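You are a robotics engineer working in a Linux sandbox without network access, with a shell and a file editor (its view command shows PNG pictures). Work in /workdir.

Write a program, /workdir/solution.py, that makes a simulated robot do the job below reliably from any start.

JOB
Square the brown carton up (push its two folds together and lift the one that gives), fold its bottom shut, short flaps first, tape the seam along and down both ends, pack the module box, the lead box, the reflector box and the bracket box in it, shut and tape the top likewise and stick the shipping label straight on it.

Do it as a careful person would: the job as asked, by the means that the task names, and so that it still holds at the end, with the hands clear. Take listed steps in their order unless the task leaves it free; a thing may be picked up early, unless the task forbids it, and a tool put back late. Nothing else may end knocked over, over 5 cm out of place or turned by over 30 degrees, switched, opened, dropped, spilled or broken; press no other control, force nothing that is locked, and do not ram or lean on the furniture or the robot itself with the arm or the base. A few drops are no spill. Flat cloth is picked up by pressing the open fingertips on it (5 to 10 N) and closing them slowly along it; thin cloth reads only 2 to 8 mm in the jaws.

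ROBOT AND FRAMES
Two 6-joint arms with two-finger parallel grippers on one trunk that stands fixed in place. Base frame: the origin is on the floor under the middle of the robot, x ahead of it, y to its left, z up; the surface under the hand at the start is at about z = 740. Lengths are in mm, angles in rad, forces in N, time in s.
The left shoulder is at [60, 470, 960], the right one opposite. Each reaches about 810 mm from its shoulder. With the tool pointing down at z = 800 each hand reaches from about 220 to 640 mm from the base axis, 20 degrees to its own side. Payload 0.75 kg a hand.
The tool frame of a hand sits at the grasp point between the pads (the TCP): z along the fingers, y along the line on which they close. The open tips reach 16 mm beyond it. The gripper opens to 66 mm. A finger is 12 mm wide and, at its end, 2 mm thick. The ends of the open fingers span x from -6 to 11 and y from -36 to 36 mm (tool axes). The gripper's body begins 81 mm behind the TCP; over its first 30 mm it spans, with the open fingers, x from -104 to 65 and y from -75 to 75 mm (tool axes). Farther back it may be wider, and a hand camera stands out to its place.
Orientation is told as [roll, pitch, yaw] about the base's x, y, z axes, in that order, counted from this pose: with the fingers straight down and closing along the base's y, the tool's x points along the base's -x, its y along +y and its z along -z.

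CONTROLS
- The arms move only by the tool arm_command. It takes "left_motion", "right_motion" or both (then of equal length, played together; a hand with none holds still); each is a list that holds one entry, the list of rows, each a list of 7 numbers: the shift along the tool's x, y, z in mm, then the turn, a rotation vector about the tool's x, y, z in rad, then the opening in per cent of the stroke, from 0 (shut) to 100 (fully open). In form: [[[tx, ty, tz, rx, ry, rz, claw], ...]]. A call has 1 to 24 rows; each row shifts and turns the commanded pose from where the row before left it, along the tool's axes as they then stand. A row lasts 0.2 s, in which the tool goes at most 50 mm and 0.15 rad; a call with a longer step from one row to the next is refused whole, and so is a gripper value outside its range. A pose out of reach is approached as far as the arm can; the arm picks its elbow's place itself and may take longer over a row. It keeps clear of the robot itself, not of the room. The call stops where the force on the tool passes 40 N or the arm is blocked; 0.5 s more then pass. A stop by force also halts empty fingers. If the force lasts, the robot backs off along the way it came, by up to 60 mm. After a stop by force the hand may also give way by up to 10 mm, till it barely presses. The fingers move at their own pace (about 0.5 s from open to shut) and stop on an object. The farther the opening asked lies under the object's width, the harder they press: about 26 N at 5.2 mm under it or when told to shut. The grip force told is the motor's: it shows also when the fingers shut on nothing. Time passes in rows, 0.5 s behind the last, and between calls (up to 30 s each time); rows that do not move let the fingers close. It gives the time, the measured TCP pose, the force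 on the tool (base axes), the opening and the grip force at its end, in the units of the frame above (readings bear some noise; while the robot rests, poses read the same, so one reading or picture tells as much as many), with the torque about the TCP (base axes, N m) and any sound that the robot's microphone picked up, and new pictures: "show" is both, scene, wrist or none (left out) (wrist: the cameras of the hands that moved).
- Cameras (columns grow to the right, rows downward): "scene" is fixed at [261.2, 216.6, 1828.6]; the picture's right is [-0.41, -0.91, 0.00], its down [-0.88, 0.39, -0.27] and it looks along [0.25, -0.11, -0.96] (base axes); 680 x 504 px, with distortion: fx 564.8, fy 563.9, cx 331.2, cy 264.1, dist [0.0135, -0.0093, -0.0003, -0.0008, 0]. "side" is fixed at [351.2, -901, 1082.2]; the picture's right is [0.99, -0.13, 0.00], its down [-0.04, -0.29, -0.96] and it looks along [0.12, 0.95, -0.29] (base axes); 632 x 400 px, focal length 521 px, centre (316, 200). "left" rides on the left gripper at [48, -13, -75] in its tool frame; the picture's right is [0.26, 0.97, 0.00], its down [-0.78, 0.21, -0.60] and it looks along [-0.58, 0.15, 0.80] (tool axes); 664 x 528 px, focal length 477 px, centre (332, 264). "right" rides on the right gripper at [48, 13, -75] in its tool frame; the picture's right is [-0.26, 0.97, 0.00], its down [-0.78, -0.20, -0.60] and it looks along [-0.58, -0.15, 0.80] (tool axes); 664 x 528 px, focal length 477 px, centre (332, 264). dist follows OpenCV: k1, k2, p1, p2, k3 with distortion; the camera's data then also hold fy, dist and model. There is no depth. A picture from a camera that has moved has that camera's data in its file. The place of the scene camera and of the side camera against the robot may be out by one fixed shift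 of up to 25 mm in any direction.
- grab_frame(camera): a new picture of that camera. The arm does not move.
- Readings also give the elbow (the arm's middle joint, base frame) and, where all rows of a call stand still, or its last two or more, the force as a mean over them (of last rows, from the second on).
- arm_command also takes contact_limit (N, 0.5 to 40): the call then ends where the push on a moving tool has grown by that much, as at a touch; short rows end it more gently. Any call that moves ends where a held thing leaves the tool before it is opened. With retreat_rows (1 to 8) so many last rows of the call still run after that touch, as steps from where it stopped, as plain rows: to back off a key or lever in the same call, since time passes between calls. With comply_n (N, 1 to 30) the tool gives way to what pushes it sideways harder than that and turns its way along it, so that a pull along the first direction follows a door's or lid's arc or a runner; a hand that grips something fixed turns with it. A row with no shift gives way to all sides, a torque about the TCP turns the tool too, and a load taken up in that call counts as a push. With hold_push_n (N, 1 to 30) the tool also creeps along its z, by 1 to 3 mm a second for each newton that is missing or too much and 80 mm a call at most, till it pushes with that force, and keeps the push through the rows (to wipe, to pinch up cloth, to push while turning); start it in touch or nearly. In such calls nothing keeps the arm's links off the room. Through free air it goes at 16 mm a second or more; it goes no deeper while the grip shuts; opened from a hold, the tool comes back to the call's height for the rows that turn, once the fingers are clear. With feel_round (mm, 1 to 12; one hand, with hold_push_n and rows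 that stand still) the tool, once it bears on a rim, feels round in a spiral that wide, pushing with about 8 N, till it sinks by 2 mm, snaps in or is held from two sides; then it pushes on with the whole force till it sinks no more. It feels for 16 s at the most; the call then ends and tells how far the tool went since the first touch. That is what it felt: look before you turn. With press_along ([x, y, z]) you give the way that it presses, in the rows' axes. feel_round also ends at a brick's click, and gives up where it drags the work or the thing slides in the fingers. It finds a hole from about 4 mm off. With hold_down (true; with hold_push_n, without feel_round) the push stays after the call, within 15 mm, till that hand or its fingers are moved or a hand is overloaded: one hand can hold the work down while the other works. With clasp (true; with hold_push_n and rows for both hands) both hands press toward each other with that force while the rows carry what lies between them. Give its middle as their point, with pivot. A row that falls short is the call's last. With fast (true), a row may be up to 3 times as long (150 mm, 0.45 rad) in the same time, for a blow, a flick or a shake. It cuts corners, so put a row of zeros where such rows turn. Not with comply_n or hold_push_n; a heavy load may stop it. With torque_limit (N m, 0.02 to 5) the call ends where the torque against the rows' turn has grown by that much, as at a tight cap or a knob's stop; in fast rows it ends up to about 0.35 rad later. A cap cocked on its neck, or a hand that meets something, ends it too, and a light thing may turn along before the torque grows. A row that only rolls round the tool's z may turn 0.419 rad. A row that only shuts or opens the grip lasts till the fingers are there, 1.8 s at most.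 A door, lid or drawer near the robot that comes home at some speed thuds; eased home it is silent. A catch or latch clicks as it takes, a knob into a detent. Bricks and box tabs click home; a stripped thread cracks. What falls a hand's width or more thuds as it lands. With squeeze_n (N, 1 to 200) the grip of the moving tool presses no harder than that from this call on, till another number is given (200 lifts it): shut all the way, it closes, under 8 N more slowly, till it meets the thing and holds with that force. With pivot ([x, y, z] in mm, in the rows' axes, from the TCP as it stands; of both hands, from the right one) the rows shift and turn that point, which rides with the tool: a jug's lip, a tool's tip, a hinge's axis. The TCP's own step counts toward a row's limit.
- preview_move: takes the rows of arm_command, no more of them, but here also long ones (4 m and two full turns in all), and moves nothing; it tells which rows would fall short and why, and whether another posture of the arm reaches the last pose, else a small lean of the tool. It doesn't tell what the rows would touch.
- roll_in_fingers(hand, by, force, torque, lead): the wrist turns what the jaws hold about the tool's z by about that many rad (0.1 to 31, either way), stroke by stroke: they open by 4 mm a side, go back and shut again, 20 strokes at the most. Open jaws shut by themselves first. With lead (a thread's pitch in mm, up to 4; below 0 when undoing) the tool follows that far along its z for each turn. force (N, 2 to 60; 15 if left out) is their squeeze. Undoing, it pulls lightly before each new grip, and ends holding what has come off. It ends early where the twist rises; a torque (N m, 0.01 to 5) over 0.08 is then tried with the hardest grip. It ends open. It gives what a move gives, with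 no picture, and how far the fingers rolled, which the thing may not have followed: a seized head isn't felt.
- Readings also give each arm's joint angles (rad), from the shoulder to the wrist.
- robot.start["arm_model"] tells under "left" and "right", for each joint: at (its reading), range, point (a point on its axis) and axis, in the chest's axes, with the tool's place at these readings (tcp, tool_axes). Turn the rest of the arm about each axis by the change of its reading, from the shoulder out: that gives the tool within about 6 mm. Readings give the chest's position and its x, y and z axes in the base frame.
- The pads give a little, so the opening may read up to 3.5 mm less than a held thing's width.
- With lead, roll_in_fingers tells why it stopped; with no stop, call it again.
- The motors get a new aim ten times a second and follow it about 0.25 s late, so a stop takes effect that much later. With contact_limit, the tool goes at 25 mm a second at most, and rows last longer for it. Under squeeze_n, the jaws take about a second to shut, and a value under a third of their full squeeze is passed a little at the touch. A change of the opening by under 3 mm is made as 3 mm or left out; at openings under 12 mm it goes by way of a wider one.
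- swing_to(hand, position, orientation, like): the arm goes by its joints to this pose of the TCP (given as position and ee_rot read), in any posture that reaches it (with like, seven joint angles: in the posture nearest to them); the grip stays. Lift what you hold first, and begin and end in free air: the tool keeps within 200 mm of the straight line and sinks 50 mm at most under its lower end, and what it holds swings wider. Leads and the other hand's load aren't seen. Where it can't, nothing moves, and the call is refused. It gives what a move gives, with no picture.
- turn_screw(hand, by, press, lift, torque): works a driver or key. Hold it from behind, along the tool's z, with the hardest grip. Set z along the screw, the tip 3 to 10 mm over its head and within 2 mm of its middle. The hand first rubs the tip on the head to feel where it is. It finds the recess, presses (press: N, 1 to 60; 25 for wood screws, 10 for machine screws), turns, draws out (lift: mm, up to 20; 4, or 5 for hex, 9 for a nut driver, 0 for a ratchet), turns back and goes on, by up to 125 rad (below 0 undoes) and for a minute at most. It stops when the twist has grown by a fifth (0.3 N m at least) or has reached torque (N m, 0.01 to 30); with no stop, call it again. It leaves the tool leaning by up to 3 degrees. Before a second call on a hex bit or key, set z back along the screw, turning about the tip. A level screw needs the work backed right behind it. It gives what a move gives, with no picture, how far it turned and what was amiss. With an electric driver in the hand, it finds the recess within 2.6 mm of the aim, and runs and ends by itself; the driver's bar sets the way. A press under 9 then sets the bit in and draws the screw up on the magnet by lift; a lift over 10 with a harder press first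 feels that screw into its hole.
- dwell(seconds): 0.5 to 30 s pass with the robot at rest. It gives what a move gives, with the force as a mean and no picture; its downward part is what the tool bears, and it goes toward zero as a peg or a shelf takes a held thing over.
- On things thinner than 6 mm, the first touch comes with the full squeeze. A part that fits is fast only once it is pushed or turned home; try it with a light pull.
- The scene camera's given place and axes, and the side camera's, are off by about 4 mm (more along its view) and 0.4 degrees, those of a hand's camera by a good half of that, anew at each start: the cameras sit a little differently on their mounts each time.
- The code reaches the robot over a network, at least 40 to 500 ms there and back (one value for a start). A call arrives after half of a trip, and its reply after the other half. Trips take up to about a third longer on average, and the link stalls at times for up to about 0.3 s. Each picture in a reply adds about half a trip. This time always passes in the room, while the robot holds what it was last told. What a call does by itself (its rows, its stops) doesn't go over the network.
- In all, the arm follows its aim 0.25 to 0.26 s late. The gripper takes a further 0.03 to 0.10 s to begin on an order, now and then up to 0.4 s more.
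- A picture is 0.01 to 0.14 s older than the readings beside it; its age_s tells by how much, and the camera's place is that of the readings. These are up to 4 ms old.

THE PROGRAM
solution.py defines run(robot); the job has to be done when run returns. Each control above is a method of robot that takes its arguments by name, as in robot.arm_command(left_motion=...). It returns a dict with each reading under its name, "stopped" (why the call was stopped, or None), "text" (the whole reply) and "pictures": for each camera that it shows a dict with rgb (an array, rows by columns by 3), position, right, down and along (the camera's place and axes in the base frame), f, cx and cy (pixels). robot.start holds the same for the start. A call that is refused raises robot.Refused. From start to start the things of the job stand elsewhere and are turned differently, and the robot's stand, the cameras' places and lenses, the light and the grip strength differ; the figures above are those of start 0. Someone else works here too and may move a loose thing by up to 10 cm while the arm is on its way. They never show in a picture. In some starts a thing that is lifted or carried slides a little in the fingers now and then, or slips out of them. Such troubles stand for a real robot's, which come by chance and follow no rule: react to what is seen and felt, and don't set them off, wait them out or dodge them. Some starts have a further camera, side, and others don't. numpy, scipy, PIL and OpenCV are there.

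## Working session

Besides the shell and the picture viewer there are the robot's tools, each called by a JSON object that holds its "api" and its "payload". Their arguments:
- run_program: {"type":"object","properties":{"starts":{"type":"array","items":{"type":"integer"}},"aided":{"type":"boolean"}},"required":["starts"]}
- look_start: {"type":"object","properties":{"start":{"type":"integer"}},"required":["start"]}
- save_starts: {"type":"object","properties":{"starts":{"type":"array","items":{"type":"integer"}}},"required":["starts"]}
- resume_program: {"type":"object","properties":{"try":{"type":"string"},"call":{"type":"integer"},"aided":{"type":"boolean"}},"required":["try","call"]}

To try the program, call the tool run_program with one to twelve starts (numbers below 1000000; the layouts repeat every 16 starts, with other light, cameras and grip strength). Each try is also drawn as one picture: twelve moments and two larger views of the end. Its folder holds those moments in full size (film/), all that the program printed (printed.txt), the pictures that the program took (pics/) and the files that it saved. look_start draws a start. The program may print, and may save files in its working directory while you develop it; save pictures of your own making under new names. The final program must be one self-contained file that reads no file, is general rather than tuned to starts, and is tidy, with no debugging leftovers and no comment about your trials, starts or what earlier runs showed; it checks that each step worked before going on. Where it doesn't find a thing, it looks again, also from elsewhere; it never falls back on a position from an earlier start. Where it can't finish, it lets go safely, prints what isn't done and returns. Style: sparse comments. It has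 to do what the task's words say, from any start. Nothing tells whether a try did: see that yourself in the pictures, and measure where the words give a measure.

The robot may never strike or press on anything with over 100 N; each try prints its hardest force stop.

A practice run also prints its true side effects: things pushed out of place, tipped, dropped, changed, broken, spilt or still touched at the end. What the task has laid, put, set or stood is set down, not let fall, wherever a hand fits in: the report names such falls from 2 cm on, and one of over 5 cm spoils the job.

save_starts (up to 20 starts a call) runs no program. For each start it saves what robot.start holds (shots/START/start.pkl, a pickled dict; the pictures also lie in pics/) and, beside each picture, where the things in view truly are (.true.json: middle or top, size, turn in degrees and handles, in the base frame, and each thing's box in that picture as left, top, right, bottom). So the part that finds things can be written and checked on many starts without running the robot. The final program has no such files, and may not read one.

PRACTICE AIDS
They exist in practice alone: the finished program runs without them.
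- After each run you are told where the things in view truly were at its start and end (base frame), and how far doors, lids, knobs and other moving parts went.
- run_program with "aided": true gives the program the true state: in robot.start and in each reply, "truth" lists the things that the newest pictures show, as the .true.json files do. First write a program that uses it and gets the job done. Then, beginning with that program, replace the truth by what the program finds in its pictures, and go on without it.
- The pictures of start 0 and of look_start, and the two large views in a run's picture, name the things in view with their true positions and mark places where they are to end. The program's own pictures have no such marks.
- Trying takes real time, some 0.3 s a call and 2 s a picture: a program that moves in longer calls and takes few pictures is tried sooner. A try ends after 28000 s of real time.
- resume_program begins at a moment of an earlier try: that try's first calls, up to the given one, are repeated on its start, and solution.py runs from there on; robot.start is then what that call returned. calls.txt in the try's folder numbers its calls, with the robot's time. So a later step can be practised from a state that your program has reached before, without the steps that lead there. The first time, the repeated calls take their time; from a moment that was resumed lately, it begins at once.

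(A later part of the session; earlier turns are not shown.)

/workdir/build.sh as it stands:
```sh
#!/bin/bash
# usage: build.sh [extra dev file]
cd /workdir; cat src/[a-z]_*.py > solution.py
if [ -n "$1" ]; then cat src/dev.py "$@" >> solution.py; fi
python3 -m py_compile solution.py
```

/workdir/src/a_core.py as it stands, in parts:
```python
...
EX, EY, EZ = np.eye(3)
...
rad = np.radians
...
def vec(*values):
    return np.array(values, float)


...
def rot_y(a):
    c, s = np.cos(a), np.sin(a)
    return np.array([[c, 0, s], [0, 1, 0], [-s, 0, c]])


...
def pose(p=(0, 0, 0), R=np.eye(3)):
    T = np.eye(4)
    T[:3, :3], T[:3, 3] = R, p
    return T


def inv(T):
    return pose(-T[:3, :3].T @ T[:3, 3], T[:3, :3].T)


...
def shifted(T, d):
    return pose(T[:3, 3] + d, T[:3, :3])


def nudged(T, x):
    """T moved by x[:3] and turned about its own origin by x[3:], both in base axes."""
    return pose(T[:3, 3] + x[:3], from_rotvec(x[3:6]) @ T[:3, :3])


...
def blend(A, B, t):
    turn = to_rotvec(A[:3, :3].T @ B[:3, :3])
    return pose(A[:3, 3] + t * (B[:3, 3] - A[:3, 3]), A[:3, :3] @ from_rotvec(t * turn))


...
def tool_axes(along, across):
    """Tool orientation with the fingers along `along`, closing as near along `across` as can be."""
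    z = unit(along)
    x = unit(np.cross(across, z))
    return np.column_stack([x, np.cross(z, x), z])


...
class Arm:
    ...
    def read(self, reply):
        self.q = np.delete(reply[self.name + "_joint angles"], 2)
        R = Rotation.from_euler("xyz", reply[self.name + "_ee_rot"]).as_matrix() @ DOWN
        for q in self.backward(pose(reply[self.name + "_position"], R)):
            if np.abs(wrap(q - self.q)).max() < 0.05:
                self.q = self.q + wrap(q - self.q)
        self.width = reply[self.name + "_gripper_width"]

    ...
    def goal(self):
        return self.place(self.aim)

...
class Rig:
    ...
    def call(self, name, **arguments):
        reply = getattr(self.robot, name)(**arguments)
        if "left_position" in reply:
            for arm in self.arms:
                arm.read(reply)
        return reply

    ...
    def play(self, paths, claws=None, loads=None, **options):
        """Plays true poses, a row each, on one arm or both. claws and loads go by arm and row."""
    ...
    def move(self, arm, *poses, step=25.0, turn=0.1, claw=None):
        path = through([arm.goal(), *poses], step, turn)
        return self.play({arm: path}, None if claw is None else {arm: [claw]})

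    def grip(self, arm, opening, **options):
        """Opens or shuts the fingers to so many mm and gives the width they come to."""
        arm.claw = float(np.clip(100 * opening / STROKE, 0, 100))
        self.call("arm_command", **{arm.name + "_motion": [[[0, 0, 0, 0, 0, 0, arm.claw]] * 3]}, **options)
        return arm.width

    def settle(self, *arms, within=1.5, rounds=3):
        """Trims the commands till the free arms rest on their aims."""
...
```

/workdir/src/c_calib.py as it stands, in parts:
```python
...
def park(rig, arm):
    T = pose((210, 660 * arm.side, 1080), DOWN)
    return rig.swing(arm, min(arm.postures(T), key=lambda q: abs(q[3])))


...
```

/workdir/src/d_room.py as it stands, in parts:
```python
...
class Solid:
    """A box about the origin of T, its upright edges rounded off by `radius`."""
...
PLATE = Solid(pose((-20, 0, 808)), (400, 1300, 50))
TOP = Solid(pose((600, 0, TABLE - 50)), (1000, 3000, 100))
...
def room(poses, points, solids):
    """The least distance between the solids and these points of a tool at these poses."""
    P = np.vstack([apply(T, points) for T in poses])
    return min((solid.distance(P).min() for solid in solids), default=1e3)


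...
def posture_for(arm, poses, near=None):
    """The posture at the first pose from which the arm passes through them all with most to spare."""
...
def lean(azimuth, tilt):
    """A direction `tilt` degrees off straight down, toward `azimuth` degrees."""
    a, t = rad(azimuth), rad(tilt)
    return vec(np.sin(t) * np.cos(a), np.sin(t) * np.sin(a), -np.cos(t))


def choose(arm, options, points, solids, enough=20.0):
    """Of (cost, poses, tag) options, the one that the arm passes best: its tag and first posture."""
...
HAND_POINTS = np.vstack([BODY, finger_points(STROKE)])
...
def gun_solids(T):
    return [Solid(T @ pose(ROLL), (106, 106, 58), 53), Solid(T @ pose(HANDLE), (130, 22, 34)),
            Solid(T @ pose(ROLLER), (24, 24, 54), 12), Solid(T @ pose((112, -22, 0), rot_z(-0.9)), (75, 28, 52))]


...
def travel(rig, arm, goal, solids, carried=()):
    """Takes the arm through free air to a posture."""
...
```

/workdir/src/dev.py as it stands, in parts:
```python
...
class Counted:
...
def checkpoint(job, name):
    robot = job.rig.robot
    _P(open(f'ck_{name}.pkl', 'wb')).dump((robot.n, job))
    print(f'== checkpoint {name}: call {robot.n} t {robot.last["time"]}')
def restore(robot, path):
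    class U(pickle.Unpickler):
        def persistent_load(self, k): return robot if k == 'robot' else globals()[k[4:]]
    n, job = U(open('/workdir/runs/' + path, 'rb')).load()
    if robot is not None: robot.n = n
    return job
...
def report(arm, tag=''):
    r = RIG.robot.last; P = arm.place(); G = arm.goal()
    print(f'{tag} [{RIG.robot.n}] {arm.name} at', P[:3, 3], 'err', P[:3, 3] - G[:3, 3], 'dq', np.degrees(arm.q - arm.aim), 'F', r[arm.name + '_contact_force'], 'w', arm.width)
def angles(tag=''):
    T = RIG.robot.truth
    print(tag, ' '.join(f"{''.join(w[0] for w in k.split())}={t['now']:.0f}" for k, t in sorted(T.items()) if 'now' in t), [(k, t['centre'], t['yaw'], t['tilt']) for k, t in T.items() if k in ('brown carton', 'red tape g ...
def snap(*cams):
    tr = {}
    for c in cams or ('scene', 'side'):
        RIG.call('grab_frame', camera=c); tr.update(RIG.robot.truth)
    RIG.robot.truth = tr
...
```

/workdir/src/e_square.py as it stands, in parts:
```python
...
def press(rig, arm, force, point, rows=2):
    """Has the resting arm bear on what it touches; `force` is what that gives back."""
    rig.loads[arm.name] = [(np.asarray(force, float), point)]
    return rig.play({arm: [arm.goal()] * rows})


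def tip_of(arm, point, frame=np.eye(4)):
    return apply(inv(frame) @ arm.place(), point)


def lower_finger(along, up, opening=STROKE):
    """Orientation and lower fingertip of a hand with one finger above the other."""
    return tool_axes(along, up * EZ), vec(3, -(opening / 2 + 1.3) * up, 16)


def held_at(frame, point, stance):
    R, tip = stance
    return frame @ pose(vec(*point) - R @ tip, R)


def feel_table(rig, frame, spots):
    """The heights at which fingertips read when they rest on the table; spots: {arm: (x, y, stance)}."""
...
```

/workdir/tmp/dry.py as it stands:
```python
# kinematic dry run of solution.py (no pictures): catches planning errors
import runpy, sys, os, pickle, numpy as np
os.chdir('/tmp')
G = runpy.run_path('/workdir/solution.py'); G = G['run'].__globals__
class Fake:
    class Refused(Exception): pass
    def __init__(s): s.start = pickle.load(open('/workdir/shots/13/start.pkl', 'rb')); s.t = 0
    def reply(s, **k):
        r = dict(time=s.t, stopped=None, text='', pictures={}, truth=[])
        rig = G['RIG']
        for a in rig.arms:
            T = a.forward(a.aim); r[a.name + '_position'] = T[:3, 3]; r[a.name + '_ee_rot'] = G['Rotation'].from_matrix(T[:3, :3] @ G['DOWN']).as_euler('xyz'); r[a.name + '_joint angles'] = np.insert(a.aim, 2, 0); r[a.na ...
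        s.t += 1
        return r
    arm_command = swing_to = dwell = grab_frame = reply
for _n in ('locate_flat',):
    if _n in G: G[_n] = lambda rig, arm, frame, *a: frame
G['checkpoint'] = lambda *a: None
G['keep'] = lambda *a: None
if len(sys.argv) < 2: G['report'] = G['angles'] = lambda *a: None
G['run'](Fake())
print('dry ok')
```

{"api": "resume_program", "payload": {"try": "030_start13", "call": 79, "aided": true}}

```text
start 13: the program ran to its end; ended at 151 s after 35 calls; force stops 0; side effects: wp carton front bottom is still touched; wp carton left bottom is still touched; picture: runs/032_start13/film.png
truly, at the start (base frame, mm): brown carton middle [425.0, 55.0, 742.0], turned -90.0 degrees; module box middle [305.0, 272.0, 758.0], turned -105.0 degrees; brown carton inside top [380.0, 55.0, 818.0], turned -90.0 degrees; lead box middle [445.0, 244.0, 755.0], turned 174.0 degrees; reflector box middle [401.0, 463.0, 751.0], turned 10.0 degrees; bracket box middle [419.0, -461.0, 756.0], turned 79.0 degrees; shipping label middle [555.0, 270.0, 815.0], turned -90.0 degrees; brown carton back bottom flap middle [336.0, -95.0, 751.0], turned to 0.0 degrees (shut 90.0, open 0.0); brown carton front bottom flap middle [336.0, 55.0, 742.0], turned to 0.0 degrees (shut 90.0, open 0.0); brown carton right bottom flap middle [340.0, -130.0, 744.0], turned to -0.0 degrees (shut 90.0, open 0.0); brown carton left bottom flap middle [340.0, 90.0, 748.0], turned to 0.0 degrees (shut 90.0, open 0.0); label feeder middle [581.0, 270.0, 777.0], turned -90.0 degrees; brown carton back wall middle [425.0, -95.0, 751.0], turned to 178.0 degrees (shut 90.0, open 0.0); brown carton right wall middle [425.0, -130.0, 744.0], turned to 2.0 degrees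 (shut 90.0, open 0.0); brown carton left wall middle [425.0, 90.0, 748.0], turned to 2.0 degrees (shut 90.0, open 0.0); brown carton back top flap middle [514.0, -95.0, 751.0], turned to 0.0 degrees (shut 90.0, open 0.0)
truly, at the end (base frame, mm): brown carton middle [464.0, 72.0, 742.0], turned -90.0 degrees; module box middle [305.0, 272.0, 758.0], turned -105.0 degrees; brown carton inside top [419.0, 72.0, 819.0], turned -90.0 degrees; lead box middle [445.0, 244.0, 755.0], turned 174.0 degrees; reflector box middle [401.0, 463.0, 751.0], turned 10.0 degrees; bracket box middle [419.0, -461.0, 756.0], turned 79.0 degrees; shipping label middle [555.0, 270.0, 815.0], turned -90.0 degrees; brown carton front bottom flap middle [375.0, 72.0, 742.0], turned to -0.2 degrees (shut 90.0, open 0.0); brown carton left bottom flap middle [379.0, 107.0, 748.0], turned to 0.4 degrees (shut 90.0, open 0.0); brown carton back bottom flap middle [374.0, -78.0, 751.0], turned to 0.5 degrees (shut 90.0, open 0.0); brown carton left wall middle [464.0, 107.0, 748.0], turned to 2.0 degrees (shut 90.0, open 0.0); brown carton right bottom flap middle [378.0, -113.0, 744.0], turned to -0.1 degrees (shut 90.0, open 0.0); brown carton back wall middle [463.0, -78.0, 751.0], turned to 178.0 degrees (shut 90.0, open 0.0); brown carton right wall middle [463.0, -113.0, 744.0], turned to 2.0 degrees (shut 90.0, open 0.0); brown carton front top flap middle [552.0, 71.0, 742.0], turned to 0.0 degrees (shut 90.0, open 0.0); brown carton back top flap middle [552.0, -78.0, 751.0], turned to 0.0 degrees (shut 90.0, open 0.0)
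truly, parts that move: brown carton back bottom flap turns from 90 (shut) to 0 (open) degrees: 0 at the start, 0 to 0.5 on the way, 0.5 at the end; brown carton front bottom flap turns from 90 (shut) to 0 (open) degrees: 0 at the start, -0.2 to 0.1 on the way, -0.2 at the end; brown carton right bottom flap turns from 90 (shut) to 0 (open) degrees: -0 at the start, -0.1 to -0 on the way, -0.1 at the end; brown carton left bottom flap turns from 90 (shut) to 0 (open) degrees: 0 at the start, 0 to 0.5 on the way, 0.4 at the end; brown carton back wall turns from 90 (shut) to 0 (open) degrees: 178 at the start, 177.9 to 178 on the way, 178 at the end; brown carton right wall turns from 90 (shut) to 0 (open) degrees: 2 at the start, 2 to 2.1 on the way, 2 at the end; brown carton left wall turns from 90 (shut) to 0 (open) degrees: 2 at the start, 2 to 2.1 on the way, 2 at the end; brown carton back top flap turns from 90 (shut) to 0 (open) degrees: 0 at the start, 0 to 0 on the way, 0 at the end
table -0.9302027011662304 1.9033087685387784
[ -68.7 -254.6    2.3]
[-134.6  -23.4    5.5]
[-125.   -25.     5.6]
 bbf=0 btf=0 bw=178 fbf=0 lbf=0 lw=2 rbf=0 rw=2 [('brown carton', [461.0, 72.0, 742.0], -90.0, 0), ('red tape gun', [454.0, -310.0, 769.0], 0.0, 0)]
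[-123.2  -25.5    2. ]
 bbf=0 btf=0 bw=178 fbf=-0 lbf=0 lw=2 rbf=0 rw=2 [('brown carton', [462.0, 72.0, 742.0], -90.0, 0), ('red tape gun', [454.0, -310.0, 769.0], 0.0, 0)]
stage 1 bbf=0 btf=0 bw=178 fbf=-0 lbf=0 lw=2 rbf=-0 rw=2 [('brown carton', [462.0, 73.0, 742.0], -90.0, 0), ('red tape gun', [454.0, -310.0, 769.0], 0.0, 0)]
 [99] right at [ 393.6 -160.6  811.6] err [0.2 0.6 0.9] dq [ 0.   0.  -0.3 -0.5  0.3  0.1] F [-1.1, -1.2, -5.2] w 65.9
[-123.   -25.6    2. ]
== checkpoint one: call 99 t 128.9
[-120.8  -26.6    1.6]
deep bbf=0 btf=0 bw=178 fbf=-0 lbf=0 lw=2 rbf=-0 rw=2 [('brown carton', [462.0, 72.0, 742.0], -90.0, 0), ('red tape gun', [454.0, -310.0, 769.0], 0.0, 0)]
push 30 bbf=0 btf=0 bw=178 fbf=-0 lbf=0 lw=2 rbf=-0 rw=2 [('brown carton', [463.0, 72.0, 742.0], -90.0, 0), ('red tape gun', [454.0, -310.0, 769.0], 0.0, 0)]
 [104] right at [ 393.1 -143.8  847.5] err [-0.3  0.3  0.6] dq [ 0.  -0.  -0.1 -0.1  0.2  0.3] F [-0.5, -0.5, -4.4] w 65.9
[-120.5  -26.7    1.6]
push 60 bbf=0 btf=0 bw=178 fbf=-0 ftf=0 lbf=0 lw=2 rbf=-0 rw=2 [('brown carton', [463.0, 72.0, 742.0], -90.0, 0)]
 [106] right at [391.8 -92.  900.9] err [-1.5 -0.5  0.4] dq [-0.  -0.2  0.3  0.5  0.1 -0.3] F [-6.5, -6.0, 0.9] w 65.9
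[-120.4  -26.7    1.6]
push 90 bbf=0 bw=178 fbf=-0 ftf=0 lbf=0 ltf=0 lw=2 rbf=-0 rw=2 [('brown carton', [463.0, 72.0, 742.0], -90.0, 0)]
 [108] right at [392.6 -16.9 921. ] err [-0.7  0.  -1. ] dq [ 0.   0.2 -0.3 -0.5  0.4  0.4] F [-6.1, -7.3, 0.2] w 65.9
[-120.1  -26.8    1.6]
== checkpoint ninety: call 108 t 142.3
to 60 bbf=0 btf=0 bw=178 fbf=-0 ftf=0 lbf=0 lw=2 rbf=-0 rw=2 [('brown carton', [463.0, 72.0, 742.0], -90.0, 0)]
to 104 bbf=0 bw=178 fbf=-0 ftf=0 lbf=0 ltf=0 lw=2 rbf=-0 rw=2 [('brown carton', [463.0, 72.0, 742.0], -90.0, 0)]
to 70 bbf=0 btf=0 bw=178 fbf=-0 ftf=0 lbf=0 lw=2 rbf=-0 rw=2 [('brown carton', [464.0, 72.0, 742.0], -90.0, 0)]
```

```bash
cd /workdir && head -16 runs/032_start13/printed.txt | cut -c1-170
```

```text
table -0.9302027011662304 1.9033087685387784
[ -68.7 -254.6    2.3]
[-134.6  -23.4    5.5]
[-125.   -25.     5.6]
 bbf=0 btf=0 bw=178 fbf=0 lbf=0 lw=2 rbf=0 rw=2 [('brown carton', [461.0, 72.0, 742.0], -90.0, 0), ('red tape gun', [454.0, -310.0, 769.0], 0.0, 0)]
[-123.2  -25.5    2. ]
 bbf=0 btf=0 bw=178 fbf=-0 lbf=0 lw=2 rbf=0 rw=2 [('brown carton', [462.0, 72.0, 742.0], -90.0, 0), ('red tape gun', [454.0, -310.0, 769.0], 0.0, 0)]
stage 1 bbf=0 btf=0 bw=178 fbf=-0 lbf=0 lw=2 rbf=-0 rw=2 [('brown carton', [462.0, 73.0, 742.0], -90.0, 0), ('red tape gun', [454.0, -310.0, 769.0], 0.0, 0)]
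 [99] right at [ 393.6 -160.6  811.6] err [0.2 0.6 0.9] dq [ 0.   0.  -0.3 -0.5  0.3  0.1] F [-1.1, -1.2, -5.2] w 65.9
[-123.   -25.6    2. ]
== checkpoint one: call 99 t 128.9
[-120.8  -26.6    1.6]
deep bbf=0 btf=0 bw=178 fbf=-0 lbf=0 lw=2 rbf=-0 rw=2 [('brown carton', [462.0, 72.0, 742.0], -90.0, 0), ('red tape gun', [454.0, -310.0, 769.0], 0.0, 0)]
push 30 bbf=0 btf=0 bw=178 fbf=-0 lbf=0 lw=2 rbf=-0 rw=2 [('brown carton', [463.0, 72.0, 742.0], -90.0, 0), ('red tape gun', [454.0, -310.0, 769.0], 0.0, 0)]
 [104] right at [ 393.1 -143.8  847.5] err [-0.3  0.3  0.6] dq [ 0.  -0.  -0.1 -0.1  0.2  0.3] F [-0.5, -0.5, -4.4] w 65.9
[-120.5  -26.7    1.6]
```

```bash
cd /workdir && ls runs/032_start13/pics | grep png | head; ls runs/031_start13/pics | grep png | head -5; cat tmp/m.py; python3 tmp/m.py 2 2 $(ls runs/032_start13/pics/*side.png | head -3 | sed 's/$/:200,170,480,330/') $(ls runs/031_start13/pics/*side.png | head -1 | sed 's/$/:200,170,480,330/')
```

```text
099_scene.png
114_left.png
115_side.png
118_left.png
119_side.png
121_side.png
122_left.png
125_side.png
126_left.png
128_side.png
098_scene.png
114_left.png
115_side.png
118_side.png
119_left.png
import sys, cv2, numpy as np, glob
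# usage: m.py cols scale files...
cols=int(sys.argv[1]); sc=float(sys.argv[2]); fs=sys.argv[3:]
ims=[]
for f in fs:
    crop=None
    if ':' in f: f,c=f.split(':'); crop=[int(v) for v in c.split(',')]
    im=cv2.imread(f)
    if crop: im=im[crop[1]:crop[3],crop[0]:crop[2]]
    im=cv2.resize(im,None,fx=sc,fy=sc,interpolation=cv2.INTER_AREA if sc<1 else cv2.INTER_CUBIC)
    cv2.putText(im,f.split('/')[-1][:-4],(3,14),0,0.5,(0,255,255),1)
    ims.append(im)
H=max(i.shape[0] for i in ims); W=max(i.shape[1] for i in ims)
ims=[cv2.copyMakeBorder(i,0,H-i.shape[0],0,W-i.shape[1],0) for i in ims]
while len(ims)%cols: ims.append(np.zeros_like(ims[0]))
cv2.imwrite('/workdir/tmp/m.png',np.vstack([np.hstack(ims[i:i+cols]) for i in range(0,len(ims),cols)]))
```

View /workdir/tmp/m.png

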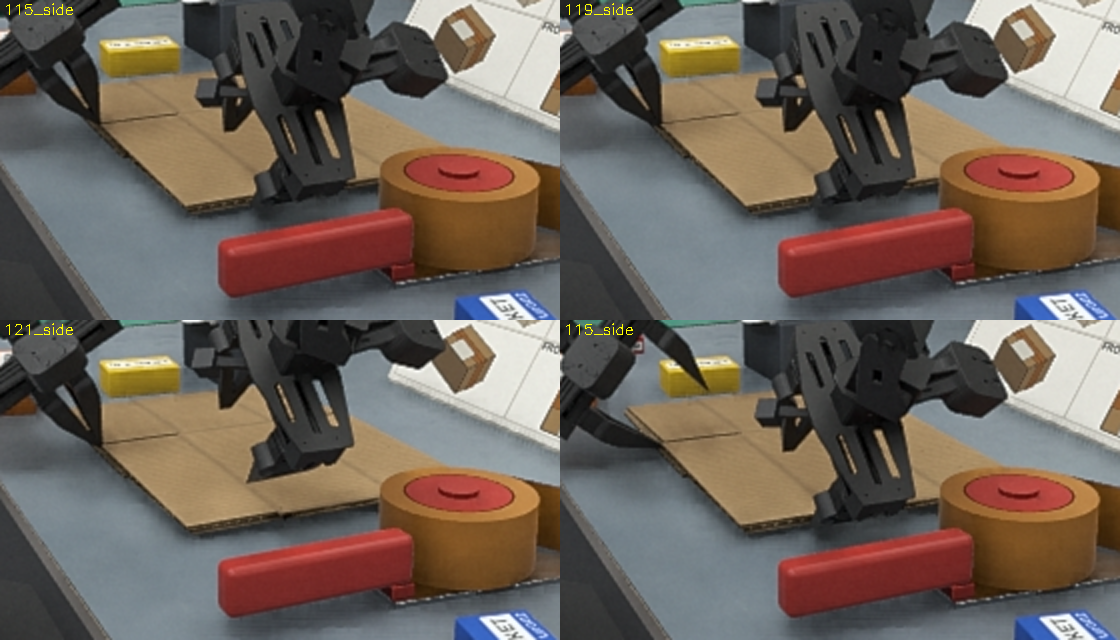

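```bash
cd /workdir && cat > tmp/e15.py <<'E'
class J:
    def solids(self): return self.S
def lifter(a, d=13):
    t, s = rad(a), rad(max(a, 42))
    return vec(0, -110 - 150 * np.cos(t) + d * np.cos(s), max(0, 150 * np.sin(t) - d * np.sin(s)))
def run(robot):
    global RIG
    robot = Counted(robot); job = restore(robot, '030_start13/ck_slid.pkl'); RIG = rig = job.rig
    F = job.frame; L, R = rig.left, rig.right
    job.S += gun_solids(pose(vec(454, -310, 769) + job.off))
    def st(t): return lower_finger(lean(0, t), 1, 0)[0], vec(3, -2.25, 16)
    pin = st(30)
    ql = posture_for(L, [held_at(F, (-136, -24, 50), pin), held_at(F, (-126, -24, 0), pin), held_at(F, (-120, -24, 0), st(45))])[1]
    x = -105; lift = lower_finger(lean(90, 42), 1)
    def arc(a, z=0): return held_at(F, lifter(a) + (x, 0, z), lift)
    P = [held_at(F, (x, -268, 70), lift)] + [arc(a) for a in range(2, 110, 10)]
    sp, qr = posture_for(R, P); print(sp, room(P, HAND_POINTS, job.S))
    rig.grip(L, 0)
    travel(rig, L, ql, job.S); travel(rig, R, qr, job.S)
    zl, zr = feel_table(rig, F, {L: (-138, -24, pin), R: (x, -268, lift)}); print('table', zl, zr)
    rig.move(L, held_at(F, (-138, -24, zl + 8), pin), held_at(F, (-135, -24, zl + 6), pin), step=4); rig.settle(L, within=0.8)
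    rig.move(L, held_at(F, (-125, -24, zl + 5.5), pin), step=2); print(tip_of(L, pin[1], F))
    rig.move(L, held_at(F, (-123.5, -24, zl + 2), pin), step=1.5); press(rig, L, 14 * EZ, pin[1]); print(tip_of(L, pin[1], F))
    rig.move(R, held_at(F, (x, -266, zr + 0.5), lift), arc(2, zr), step=2); print(tip_of(R, lift[1], F)); snap('left', 'side'); angles()
    rig.play({R: [arc(a, zr) for a in np.arange(3, 15.1, 1)]}); snap('side', 'left'); angles('stage 1'); report(R); print(tip_of(L, pin[1], F))
    job.x, job.lift, job.zr, job.pin, job.zl = x, lift, zr, pin, zl
    checkpoint(job, 'one')
    rig.move(L, held_at(F, (-112, -24, zl + 2), st(36)), held_at(F, (-110, -24, zl + 2), st(45)), step=2, turn=0.03); print(tip_of(L, pin[1], F)); snap('side', 'left'); angles('deep')
    for a, b in [(15, 30), (30, 60), (60, 90)]:
        rig.play({R: [arc(t, zr) for t in np.arange(a + 1, b + .1, 2)]}); snap('side'); angles(f'push {b}'); report(R); print(tip_of(L, pin[1], F))
    checkpoint(job, 'ninety')
    for a, b in [(90, 60), (60, 104), (104, 70)]:
        rig.play({R: [arc(p, zr) for p in np.linspace(a, b, 2 + abs(a - b) // 4)[1:]]}); snap('side'); angles(f'to {b}')
E
./build.sh tmp/e15.py && python3 tmp/dry.py | sed -n '1p;$p'
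```

```text
0.40818972197801645 31.535387550645137
dry ok
```

{"api": "resume_program", "payload": {"try": "030_start13", "call": 79, "aided": true}}

```text
start 13: the program ran to its end; ended at 153 s after 36 calls; force stops 0; side effects: wp carton right bottom is still touched; wp carton front bottom is still touched; picture: runs/033_start13/film.png
truly, at the start (base frame, mm): brown carton middle [425.0, 55.0, 742.0], turned -90.0 degrees; module box middle [305.0, 272.0, 758.0], turned -105.0 degrees; brown carton inside top [380.0, 55.0, 818.0], turned -90.0 degrees; lead box middle [445.0, 244.0, 755.0], turned 174.0 degrees; reflector box middle [401.0, 463.0, 751.0], turned 10.0 degrees; bracket box middle [419.0, -461.0, 756.0], turned 79.0 degrees; shipping label middle [555.0, 270.0, 815.0], turned -90.0 degrees; brown carton back bottom flap middle [336.0, -95.0, 751.0], turned to 0.0 degrees (shut 90.0, open 0.0); brown carton front bottom flap middle [336.0, 55.0, 742.0], turned to 0.0 degrees (shut 90.0, open 0.0); brown carton right bottom flap middle [340.0, -130.0, 744.0], turned to -0.0 degrees (shut 90.0, open 0.0); brown carton left bottom flap middle [340.0, 90.0, 748.0], turned to 0.0 degrees (shut 90.0, open 0.0); label feeder middle [581.0, 270.0, 777.0], turned -90.0 degrees; brown carton back wall middle [425.0, -95.0, 751.0], turned to 178.0 degrees (shut 90.0, open 0.0); brown carton right wall middle [425.0, -130.0, 744.0], turned to 2.0 degrees (shut 90.0, open 0.0); brown carton left wall middle [425.0, 90.0, 748.0], turned to 2.0 degrees (shut 90.0, open 0.0); brown carton back top flap middle [514.0, -95.0, 751.0], turned to 0.0 degrees (shut 90.0, open 0.0)
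truly, at the end (base frame, mm): brown carton middle [463.0, 69.0, 742.0], turned -90.0 degrees; module box middle [305.0, 272.0, 758.0], turned -105.0 degrees; lead box middle [445.0, 244.0, 755.0], turned 174.0 degrees; reflector box middle [401.0, 463.0, 751.0], turned 10.0 degrees; bracket box middle [419.0, -461.0, 756.0], turned 79.0 degrees; shipping label middle [555.0, 270.0, 815.0], turned -90.0 degrees; brown carton front bottom flap middle [374.0, 69.0, 742.0], turned to -0.1 degrees (shut 90.0, open 0.0); brown carton right bottom flap middle [378.0, -66.0, 814.0], turned to 3.1 degrees (shut 90.0, open 0.0); brown carton back bottom flap middle [374.0, 19.0, 888.0], turned to -0.9 degrees (shut 90.0, open 0.0); brown carton left bottom flap middle [378.0, 155.0, 815.0], turned to 0.4 degrees (shut 90.0, open 0.0); brown carton right wall middle [463.0, -68.0, 814.0], turned to 70.7 degrees (shut 90.0, open 0.0); brown carton back wall middle [463.0, 20.0, 887.0], turned to 109.3 degrees (shut 90.0, open 0.0); brown carton left wall middle [463.0, 156.0, 815.0], turned to 70.7 degrees (shut 90.0, open 0.0); brown carton right top flap middle [548.0, -67.0, 814.0], turned to -0.0 degrees (shut 90.0, open 0.0); brown carton back top flap middle [552.0, 20.0, 887.0], turned to 0.0 degrees (shut 90.0, open 0.0); brown carton front top flap middle [552.0, 69.0, 742.0], turned to 0.1 degrees (shut 90.0, open 0.0)
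truly, parts that move: brown carton back bottom flap turns from 90 (shut) to 0 (open) degrees: 0 at the start, -0.9 to 0 on the way, -0.9 at the end; brown carton front bottom flap turns from 90 (shut) to 0 (open) degrees: 0 at the start, -0.4 to 0.1 on the way, -0.1 at the end; brown carton right bottom flap turns from 90 (shut) to 0 (open) degrees: -0 at the start, -0 to 6.2 on the way, 3.1 at the end; brown carton left bottom flap turns from 90 (shut) to 0 (open) degrees: 0 at the start, 0 to 0.4 on the way, 0.4 at the end; brown carton back wall turns from 90 (shut) to 0 (open) degrees: 178 at the start, 75.7 to 178 on the way, 109.3 at the end; brown carton right wall turns from 90 (shut) to 0 (open) degrees: 2 at the start, 2 to 104.3 on the way, 70.7 at the end; brown carton left wall turns from 90 (shut) to 0 (open) degrees: 2 at the start, 2 to 104.3 on the way, 70.7 at the end; brown carton back top flap turns from 90 (shut) to 0 (open) degrees: 0 at the start, 0 to 0 on the way, 0 at the end
0.40818972197801645 31.535387550645137
table -1.0214126719560923 2.157774792534532
[-125.5  -22.4    3. ]
[-122.5  -25.2    1.8]
[-102.9 -253.     2.3]
 bbf=-0 btf=0 bw=177 fbf=-0 lbf=0 lw=3 rbf=0 rw=3 [('brown carton', [462.0, 69.0, 742.0], -90.0, 0), ('red tape gun', [454.0, -310.0, 769.0], 0.0, 0)]
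stage 1 bbf=-0 bw=168 fbf=-0 lbf=0 lw=12 rbf=1 rtf=-0 rw=12 [('brown carton', [462.0, 69.0, 742.0], -90.0, 0), ('red tape gun', [454.0, -310.0, 769.0], 0.0, 0)]
 [100] right at [ 355.5 -161.4  799.5] err [-1.5 -3.6 -7.6] dq [-0.3  1.   0.  -0.5 -0.   0.1] F [1.5, -2.2, -12.9] w 65.9
[-122.5  -25.4    1.9]
== checkpoint one: call 100 t 131.7
[-119.1  -26.7    1.7]
deep bbf=-1 bw=165 fbf=-0 lbf=0 lw=15 rbf=2 rtf=-0 rw=15 [('brown carton', [462.0, 69.0, 742.0], -90.0, 0), ('red tape gun', [454.0, -310.0, 769.0], 0.0, 0)]
push 30 bbf=-1 btf=0 bw=150 fbf=-0 lbf=0 lw=30 rbf=2 rtf=-0 rw=30 [('brown carton', [462.0, 69.0, 742.0], -90.0, 0)]
 [105] right at [ 356.7 -144.2  840.8] err [-0.4 -1.4 -2.5] dq [-0.1  0.2  0.2  0.1 -0.2 -0.3] F [-0.2, -2.3, -7.3] w 65.9
[-119.   -26.7    1.6]
push 60 bbf=-1 btf=0 bw=123 fbf=-0 lbf=0 lw=57 rbf=6 rtf=-0 rw=57 [('brown carton', [463.0, 69.0, 742.0], -90.0, 0)]
 [107] right at [356.2 -95.6 891.9] err [-0.8 -2.5 -2.5] dq [-0.2  0.   0.5  0.1 -0.  -0.2] F [-4.3, -7.2, 0.4] w 65.9
[-118.7  -26.6    1.3]
push 90 bbf=-1 btf=0 bw=91 fbf=-0 lbf=0 lw=89 rbf=6 rtf=-0 rw=89 [('brown carton', [463.0, 69.0, 742.0], -90.0, 0)]
 [109] right at [357.6 -26.6 912.3] err [ 0.6 -1.7 -1.6] dq [-0.2  0.1  0.1 -0.3  0.1  0. ] F [-5.6, -8.5, -0.5] w 65.9
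[-118.6  -26.5    1.3]
== checkpoint ninety: call 109 t 145.0
to 60 bbf=-1 btf=0 bw=120 fbf=-0 lbf=0 lw=60 rbf=4 rtf=-0 rw=60 [('brown carton', [463.0, 69.0, 742.0], -90.0, 0)]
to 104 bbf=-1 btf=0 bw=76 fbf=-0 lbf=0 lw=104 rbf=5 rtf=-0 rw=104 [('brown carton', [463.0, 69.0, 742.0], -90.0, 0)]
to 70 bbf=-1 btf=0 bw=109 fbf=-0 lbf=0 lw=71 rbf=3 rtf=-0 rw=71 [('brown carton', [463.0, 69.0, 742.0], -90.0, 0)]
```

```bash
cd /workdir
cat > tmp/e16.py <<'E'
class J:
    def solids(self): return self.S
def lifter(a, d=13):
    t, s = rad(a), rad(max(a, 42))
    return vec(0, -110 - 150 * np.cos(t) + d * np.cos(s), max(0, 150 * np.sin(t) - d * np.sin(s)))
def run(robot):
    global RIG
    robot = Counted(robot); job = restore(robot, '033_start13/ck_ninety.pkl'); RIG = rig = job.rig
    F = job.frame; L, R = rig.left, rig.right
    def arc(a, d=13): return held_at(F, lifter(a, d) + (job.x, 0, job.zr), job.lift)
    def wall():
        snap('side'); T = RIG.robot.truth; return T['left wall']['now'] if 'left wall' in T else T['right wall']['now'], T['right bottom flap']['now']
    def go(a, b): rig.play({R: [arc(p, np.interp(p, [90, 130], [13, 25])) for p in np.linspace(a, b, 2 + int(abs(a - b)) // 5)[1:]]})
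    at = 90
    for top, low, wait in [(104, 30, 0), (104, 30, 10), (118, 40, 0), (130, 60, 0)]:
        go(at, top)
        if wait: rig.call('dwell', seconds=wait)
        w = wall(); go(top, low); at = low; a = wall(); rig.call('dwell', seconds=10); print(top, w, 'rest', a, wall())
E
./build.sh tmp/e16.py
```

```text
(no output)
```

{"api": "resume_program", "payload": {"try": "033_start13", "call": 109, "aided": true}}

```text
start 13: the program ran to its end; ended at 229 s after 25 calls; force stops 0; side effects: wp carton front bottom is still touched; wp carton right bottom is still touched; picture: runs/034_start13/film.png
truly, at the start (base frame, mm): brown carton middle [425.0, 55.0, 742.0], turned -90.0 degrees; module box middle [305.0, 272.0, 758.0], turned -105.0 degrees; brown carton inside top [380.0, 55.0, 818.0], turned -90.0 degrees; lead box middle [445.0, 244.0, 755.0], turned 174.0 degrees; reflector box middle [401.0, 463.0, 751.0], turned 10.0 degrees; bracket box middle [419.0, -461.0, 756.0], turned 79.0 degrees; shipping label middle [555.0, 270.0, 815.0], turned -90.0 degrees; brown carton back bottom flap middle [336.0, -95.0, 751.0], turned to 0.0 degrees (shut 90.0, open 0.0); brown carton front bottom flap middle [336.0, 55.0, 742.0], turned to 0.0 degrees (shut 90.0, open 0.0); brown carton right bottom flap middle [340.0, -130.0, 744.0], turned to -0.0 degrees (shut 90.0, open 0.0); brown carton left bottom flap middle [340.0, 90.0, 748.0], turned to 0.0 degrees (shut 90.0, open 0.0); label feeder middle [581.0, 270.0, 777.0], turned -90.0 degrees; brown carton back wall middle [425.0, -95.0, 751.0], turned to 178.0 degrees (shut 90.0, open 0.0); brown carton right wall middle [425.0, -130.0, 744.0], turned to 2.0 degrees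 (shut 90.0, open 0.0); brown carton left wall middle [425.0, 90.0, 748.0], turned to 2.0 degrees (shut 90.0, open 0.0); brown carton back top flap middle [514.0, -95.0, 751.0], turned to 0.0 degrees (shut 90.0, open 0.0)
truly, at the end (base frame, mm): brown carton middle [467.0, 64.0, 760.0], turned -92.0 degrees; module box middle [305.0, 272.0, 758.0], turned -105.0 degrees; brown carton inside top [413.0, 66.0, 830.0], turned -92.0 degrees; lead box middle [445.0, 244.0, 755.0], turned 174.0 degrees; reflector box middle [401.0, 463.0, 751.0], turned 10.0 degrees; bracket box middle [419.0, -461.0, 756.0], turned 79.0 degrees; shipping label middle [555.0, 272.0, 815.0], turned -91.0 degrees; brown carton front bottom flap middle [380.0, 67.0, 747.0], turned to -1.1 degrees (shut 90.0, open 0.0); brown carton right bottom flap middle [373.0, 6.0, 807.0], turned to 4.6 degrees (shut 90.0, open 0.0); brown carton right wall middle [457.0, 1.0, 820.0], turned to 129.6 degrees (shut 90.0, open 0.0); brown carton back bottom flap middle [368.0, 164.0, 867.0], turned to -1.2 degrees (shut 90.0, open 0.0); brown carton left bottom flap middle [383.0, 226.0, 807.0], turned to 0.4 degrees (shut 90.0, open 0.0); brown carton back wall middle [456.0, 160.0, 878.0], turned to 50.4 degrees (shut 90.0, open 0.0); brown carton right top flap middle [541.0, -3.0, 831.0], turned to -0.0 degrees (shut 90.0, open 0.0); brown carton front top flap middle [555.0, 60.0, 771.0], turned to 0.1 degrees (shut 90.0, open 0.0); brown carton left wall middle [467.0, 223.0, 818.0], turned to 129.6 degrees (shut 90.0, open 0.0)
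truly, parts that move: brown carton back bottom flap turns from 90 (shut) to 0 (open) degrees: 0 at the start, -1.3 to 2.1 on the way, -1.2 at the end; brown carton front bottom flap turns from 90 (shut) to 0 (open) degrees: 0 at the start, -2.7 to 0.1 on the way, -1.1 at the end; brown carton right bottom flap turns from 90 (shut) to 0 (open) degrees: -0 at the start, -0 to 6.7 on the way, 4.6 at the end; brown carton left bottom flap turns from 90 (shut) to 0 (open) degrees: 0 at the start, 0 to 0.4 on the way, 0.4 at the end; brown carton back wall turns from 90 (shut) to 0 (open) degrees: 178 at the start, 48.5 to 178 on the way, 50.4 at the end; brown carton right wall turns from 90 (shut) to 0 (open) degrees: 2 at the start, 2 to 131.5 on the way, 129.6 at the end; brown carton left wall turns from 90 (shut) to 0 (open) degrees: 2 at the start, 2 to 131.5 on the way, 129.6 at the end; brown carton back top flap turns from 90 (shut) to 0 (open) degrees: 0 at the start, -3.8 to 0 on the way, -2.4 at the end
104 (104.1, 6.0) rest (42.5, 1.4) (42.2, 1.4)
104 (106.2, 3.9) rest (46.0, 0.4) (44.2, 0.4)
118 (117.3, 6.7) rest (57.8, 1.3) (56.0, 1.3)
130 (131.5, 6.6) rest (129.6, 4.7) (129.6, 4.6)
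```

```bash
cd /workdir
cat > tmp/e17.py <<'E'
class J:
    def solids(self): return self.S
def lifter(a, d=13):
    t, s = rad(a), rad(max(a, 42))
    return vec(0, -110 - 150 * np.cos(t) + d * np.cos(s), max(0, 150 * np.sin(t) - d * np.sin(s)))
def run(robot):
    global RIG
    robot = Counted(robot); job = restore(robot, '033_start13/ck_ninety.pkl'); RIG = rig = job.rig
    F = job.frame; L, R = rig.left, rig.right
    def arc(a, d=13): return held_at(F, lifter(a, d) + (job.x, 0, job.zr), job.lift)
    rig.play({R: [arc(a) for a in [*range(94, 109, 4), *range(102, 40, -6)]] })
    rig.move(R, shifted(R.goal(), vec(0, -45, -5)), shifted(R.goal(), vec(0, -90, 90)), step=15)
    rig.loads['left'] = ()
    rig.move(L, shifted(L.goal(), vec(0, 0, 12)), shifted(L.goal(), vec(-25, 10, 40)), shifted(L.goal(), vec(-25, 40, 120)), step=12); rig.grip(L, 66)
    park(rig, R); snap('scene', 'side'); angles('released')
    th = rad(46); back = F @ pose((0, -150 * np.cos(th), 150 * np.sin(th) + 3))
    tube = [Solid(F @ pose((0, -50, 55)), (253, 330, 110))]
    S = F @ pose((-40, -40, 128.5), rot_y(np.pi / 2)) @ pose((0, 50, -55))
    opts = []
    for az in (-30, -40, -50):
        for up in (1, -1):
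            G = pose((-100, 20, 0), tool_axes(lean(az, 87), up * EZ)); g = inv(F) @ back @ G
            P = [back @ G @ pose((0, 0, -70)), back @ G] + [shifted(blend(F @ pose((0, -50, 55)), S @ pose((0, -50, 55)), t) @ pose((0, 50, -55)), 45 * np.sin(np.pi * t) ** .5 * EZ + 40 * np.sin(np.pi * t) * EZ) @ g for t in np.linspace(0, 1, 13)[1:-1]] + [S @ g]
            print(az, up, posture_for(L, P)[0], room(P, HAND_POINTS, job.S + [PLATE, TOP]), room(P, HAND_POINTS, [PLATE]))
            opts.append((abs(az + 30) / 40, P, P))
    P, q = choose(L, opts, HAND_POINTS, job.S + [TOP])
    travel(rig, L, q, job.S + tube); rig.move(L, P[1], step=15); snap('side', 'left'); print('width', rig.grip(L, 0)); snap('side'); angles('pinched')
    rig.move(L, *P[2:], step=15, turn=0.08); snap('side'); angles('stood'); rig.grip(L, 50); rig.move(L, L.goal() @ pose((0, 0, -80))); rig.grip(L, 66)
    park(rig, L); snap('scene', 'side'); angles()
    for k, t in RIG.robot.truth.items():
        if 'wall' in k or 'flap' in k: print(k, t['centre'], t.get('pivot'))
    job.stood = S; print(S)
    checkpoint(job, 'stood')
E
./build.sh tmp/e17.py && W=3 python3 tmp/dry.py
```

```text
-30 1 0.160493675999658 2.8136434227890277 2.8136434227890277
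-30 -1 -0.47687971683588115 2.8136434227890277 2.8136434227890277
-40 1 -0.31521282333613887 3.7295226570405475 3.7295226570405475
-40 -1 -0.668076674776616 3.8044305395044615 3.8044305395044615
-50 1 -0.8136188144145484 4.775896891254661 4.775896891254661
-50 -1 -1.0 6.477160359795107 6.477160359795107Traceback (most recent call last):
  File "/workdir/tmp/dry.py", line 21, in <module>
    G['run'](Fake())
    ~~~~~~~~^^^^^^^^
  File "/workdir/solution.py", line 984, in run
    P, q = choose(L, opts, HAND_POINTS, job.S + [TOP])
           ~~~~~~^^^^^^^^^^^^^^^^^^^^^^^^^^^^^^^^^^^^^
  File "/workdir/solution.py", line 693, in choose
    raise Failed(f"the {arm.name} hand finds no way to get there")
<run_path>.Failed: the left hand finds no way to get there
```

```bash
cd /workdir && sed -i 's/for az in (-30, -40, -50):/for az in (-10, -20, -30, -35):/; s/pose((-100, 20, 0), tool/pose((-106, 20, 0), tool/; s/pose((0, 0, -70)), back/pose((0, 0, -50)), back/' tmp/e17.py && ./build.sh tmp/e17.py && W=3 python3 tmp/dry.py
```

```text
-10 1 -1.0 2.6828035321816515 2.6828035321816515
-10 -1 -1.0 2.6828035321816515 2.6828035321816515
-20 1 -1.0 2.6828035321816515 2.6828035321816515
-20 -1 -1.0 2.6828035321816515 2.6828035321816515
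-30 1 0.14121475491701585 2.6828035321816515 2.6828035321816515
-30 -1 -0.4748616124109608 2.6828035321816515 2.6828035321816515
-35 1 0.03150672011373534 2.6828035321816515 2.6828035321816515
-35 -1 -0.563113319921825 2.818214285284218 2.818214285284218Traceback (most recent call last):
  File "/workdir/tmp/dry.py", line 21, in <module>
    G['run'](Fake())
    ~~~~~~~~^^^^^^^^
  File "/workdir/solution.py", line 984, in run
    P, q = choose(L, opts, HAND_POINTS, job.S + [TOP])
           ~~~~~~^^^^^^^^^^^^^^^^^^^^^^^^^^^^^^^^^^^^^
  File "/workdir/solution.py", line 693, in choose
    raise Failed(f"the {arm.name} hand finds no way to get there")
<run_path>.Failed: the left hand finds no way to get there
```

```bash
cd /workdir && python3 - <<'E'
s=open('tmp/e17.py').read()
s=s.replace("(-10, -20, -30, -35)","(-10, -20, -30)").replace("lean(az, 87)","lean(az, 90)")
s=s.replace("P = [back @ G @ pose((0, 0, -50)), back @ G] +","A = nudged(back @ G, np.r_[0, 0, 0, F[:3, 1] * rad(12)]); P = [A @ pose((0, 0, -50)), A] +").replace("np.linspace(0, 1, 13)[1:-1]","np.linspace(0, 1, 13)[2:-1]").replace("45 * np.sin(np.pi * t) ** .5 * EZ + 40 * np.sin(np.pi * t) * EZ","(20 * np.sin(np.pi * t) ** .5 + 45 * np.sin(np.pi * t)) * EZ")
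open('tmp/e17.py','w').write(s)
E
./build.sh tmp/e17.py && W=3 python3 tmp/dry.py 2>&1 | tail -16
```

```text
-10 1 -1.0 10.985003169777372 10.985003169777372
-10 -1 -1.0 10.985003169777372 10.985003169777372
-20 1 -1.0 14.032402986418589 14.032402986418589
-20 -1 -1.0 14.032402986418589 14.032402986418589
-30 1 0.2107084033881812 21.4275464304759 21.4275464304759
-30 -1 -0.4414412310347333 21.4275464304759 21.4275464304759
width 3.0
[[  0.   -0.    1.  363.8]
 [  0.    1.    0.   82.7]
 [ -1.    0.    0.  868.5]
 [  0.    0.    0.    1. ]]
dry ok
```

{"api": "resume_program", "payload": {"try": "033_start13", "call": 109, "aided": true}}

```text
start 13: the program ran to its end; ended at 181 s after 23 calls; force stops 0; side effects: none; picture: runs/035_start13/film.png
truly, at the start (base frame, mm): brown carton middle [425.0, 55.0, 742.0], turned -90.0 degrees; module box middle [305.0, 272.0, 758.0], turned -105.0 degrees; brown carton inside top [380.0, 55.0, 818.0], turned -90.0 degrees; lead box middle [445.0, 244.0, 755.0], turned 174.0 degrees; reflector box middle [401.0, 463.0, 751.0], turned 10.0 degrees; bracket box middle [419.0, -461.0, 756.0], turned 79.0 degrees; shipping label middle [555.0, 270.0, 815.0], turned -90.0 degrees; brown carton back bottom flap middle [336.0, -95.0, 751.0], turned to 0.0 degrees (shut 90.0, open 0.0); brown carton front bottom flap middle [336.0, 55.0, 742.0], turned to 0.0 degrees (shut 90.0, open 0.0); brown carton right bottom flap middle [340.0, -130.0, 744.0], turned to -0.0 degrees (shut 90.0, open 0.0); brown carton left bottom flap middle [340.0, 90.0, 748.0], turned to 0.0 degrees (shut 90.0, open 0.0); label feeder middle [581.0, 270.0, 777.0], turned -90.0 degrees; brown carton back wall middle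 [425.0, -95.0, 751.0], turned to 178.0 degrees (shut 90.0, open 0.0); brown carton right wall middle [425.0, -130.0, 744.0], turned to 2.0 degrees (shut 90.0, open 0.0); brown carton left wall middle [425.0, 90.0, 748.0], turned to 2.0 degrees (shut 90.0, open 0.0); brown carton back top flap middle [514.0, -95.0, 751.0], turned to 0.0 degrees (shut 90.0, open 0.0)
truly, at the end (base frame, mm): brown carton middle [458.0, 585.0, 866.0], turned -102.0 degrees; module box middle [305.0, 272.0, 758.0], turned -105.0 degrees; brown carton inside top [533.0, 569.0, 911.0], turned -102.0 degrees; lead box middle [445.0, 244.0, 755.0], turned 174.0 degrees; reflector box middle [395.0, 464.0, 751.0], turned 13.0 degrees; bracket box middle [419.0, -461.0, 756.0], turned 79.0 degrees; shipping label middle [555.0, 270.0, 815.0], turned -90.0 degrees; brown carton front bottom flap middle [455.0, 586.0, 955.0], turned to -4.7 degrees (shut 90.0, open 0.0); brown carton left bottom flap middle [528.0, 633.0, 951.0], turned to 0.5 degrees (shut 90.0, open 0.0); brown carton left wall middle [529.0, 633.0, 866.0], turned to 48.2 degrees (shut 90.0, open 0.0); brown carton right bottom flap middle [481.0, 416.0, 951.0], turned to 0.9 degrees (shut 90.0, open 0.0); brown carton front top flap middle [459.0, 585.0, 778.0], turned to 1.2 degrees (shut 90.0, open 0.0); brown carton back bottom flap middle [552.0, 464.0, 955.0], turned to -0.9 degrees (shut 90.0, open 0.0); brown carton right wall middle [481.0, 415.0, 866.0], turned to 48.2 degrees (shut 90.0, open 0.0); brown carton left top flap middle [529.0, 634.0, 782.0], turned to -1.3 degrees (shut 90.0, open 0.0); brown carton back wall middle [551.0, 464.0, 866.0], turned to 131.8 degrees (shut 90.0, open 0.0)
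truly, parts that move: brown carton back bottom flap turns from 90 (shut) to 0 (open) degrees: 0 at the start, -1.9 to 0 on the way, -0.9 at the end; brown carton front bottom flap turns from 90 (shut) to 0 (open) degrees: 0 at the start, -5.5 to 0 on the way, -4.7 at the end; brown carton right bottom flap turns from 90 (shut) to 0 (open) degrees: -0 at the start, -0 to 6.2 on the way, 0.9 at the end; brown carton left bottom flap turns from 90 (shut) to 0 (open) degrees: 0 at the start, 0 to 0.5 on the way, 0.5 at the end; brown carton back wall turns from 90 (shut) to 0 (open) degrees: 178 at the start, 91.3 to 178 on the way, 131.8 at the end; brown carton right wall turns from 90 (shut) to 0 (open) degrees: 2 at the start, 2 to 88.7 on the way, 48.2 at the end; brown carton left wall turns from 90 (shut) to 0 (open) degrees: 2 at the start, 2 to 88.7 on the way, 48.2 at the end; brown carton back top flap turns from 90 (shut) to 0 (open) degrees: 0 at the start, 0 to 0 on the way, 0 at the end
released bbf=-2 bw=142 fbf=-3 ftf=-0 lbf=0 ltf=2 lw=38 rbf=1 rw=38 [('brown carton', [413.0, 108.0, 792.0], -93.0, 23)]
-10 1 -1.0 10.985003169777372 10.985003169777372
-10 -1 -1.0 10.985003169777372 10.985003169777372
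-20 1 -1.0 14.032402986418589 14.032402986418589
-20 -1 -1.0 14.032402986418589 14.032402986418589
-30 1 0.2107084033881812 21.4275464304759 21.4275464304759
-30 -1 -0.4414412310347333 21.4275464304759 21.4275464304759
width 0.0
pinched bbf=-1 bw=145 fbf=-1 ftf=-0 lbf=0 ltf=2 lw=35 rbf=1 rw=35 [('brown carton', [483.0, -58.0, 871.0], -122.0, 14)]
stood bbf=-1 bw=138 fbf=-0 ftf=-0 lbf=0 ltf=1 lw=42 rbf=1 rw=42 [('brown carton', [530.0, -53.0, 886.0], -91.0, 61)]
 bbf=-1 bw=132 fbf=-5 ftf=1 lbf=0 ltf=-1 lw=48 rbf=1 rw=48 [('brown carton', [458.0, 585.0, 866.0], -102.0, 90)]
front bottom flap [455.0, 586.0, 955.0] [458.0, 585.0, 917.0]
left bottom flap [528.0, 633.0, 951.0] [529.0, 633.0, 913.0]
left wall [529.0, 633.0, 866.0] [572.0, 572.0, 866.0]
right bottom flap [481.0, 416.0, 951.0] [481.0, 416.0, 913.0]
front top flap [459.0, 585.0, 778.0] [458.0, 585.0, 816.0]
back bottom flap [552.0, 464.0, 955.0] [551.0, 464.0, 917.0]
right wall [481.0, 415.0, 866.0] [438.0, 477.0, 866.0]
left top flap [529.0, 634.0, 782.0] [529.0, 633.0, 820.0]
back wall [551.0, 464.0, 866.0] [527.0, 357.0, 866.0]
[[  0.   -0.    1.  363.8]
 [  0.    1.    0.   82.7]
 [ -1.    0.    0.  868.5]
 [  0.    0.    0.    1. ]]
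== checkpoint stood: call 132 t 180.6
```

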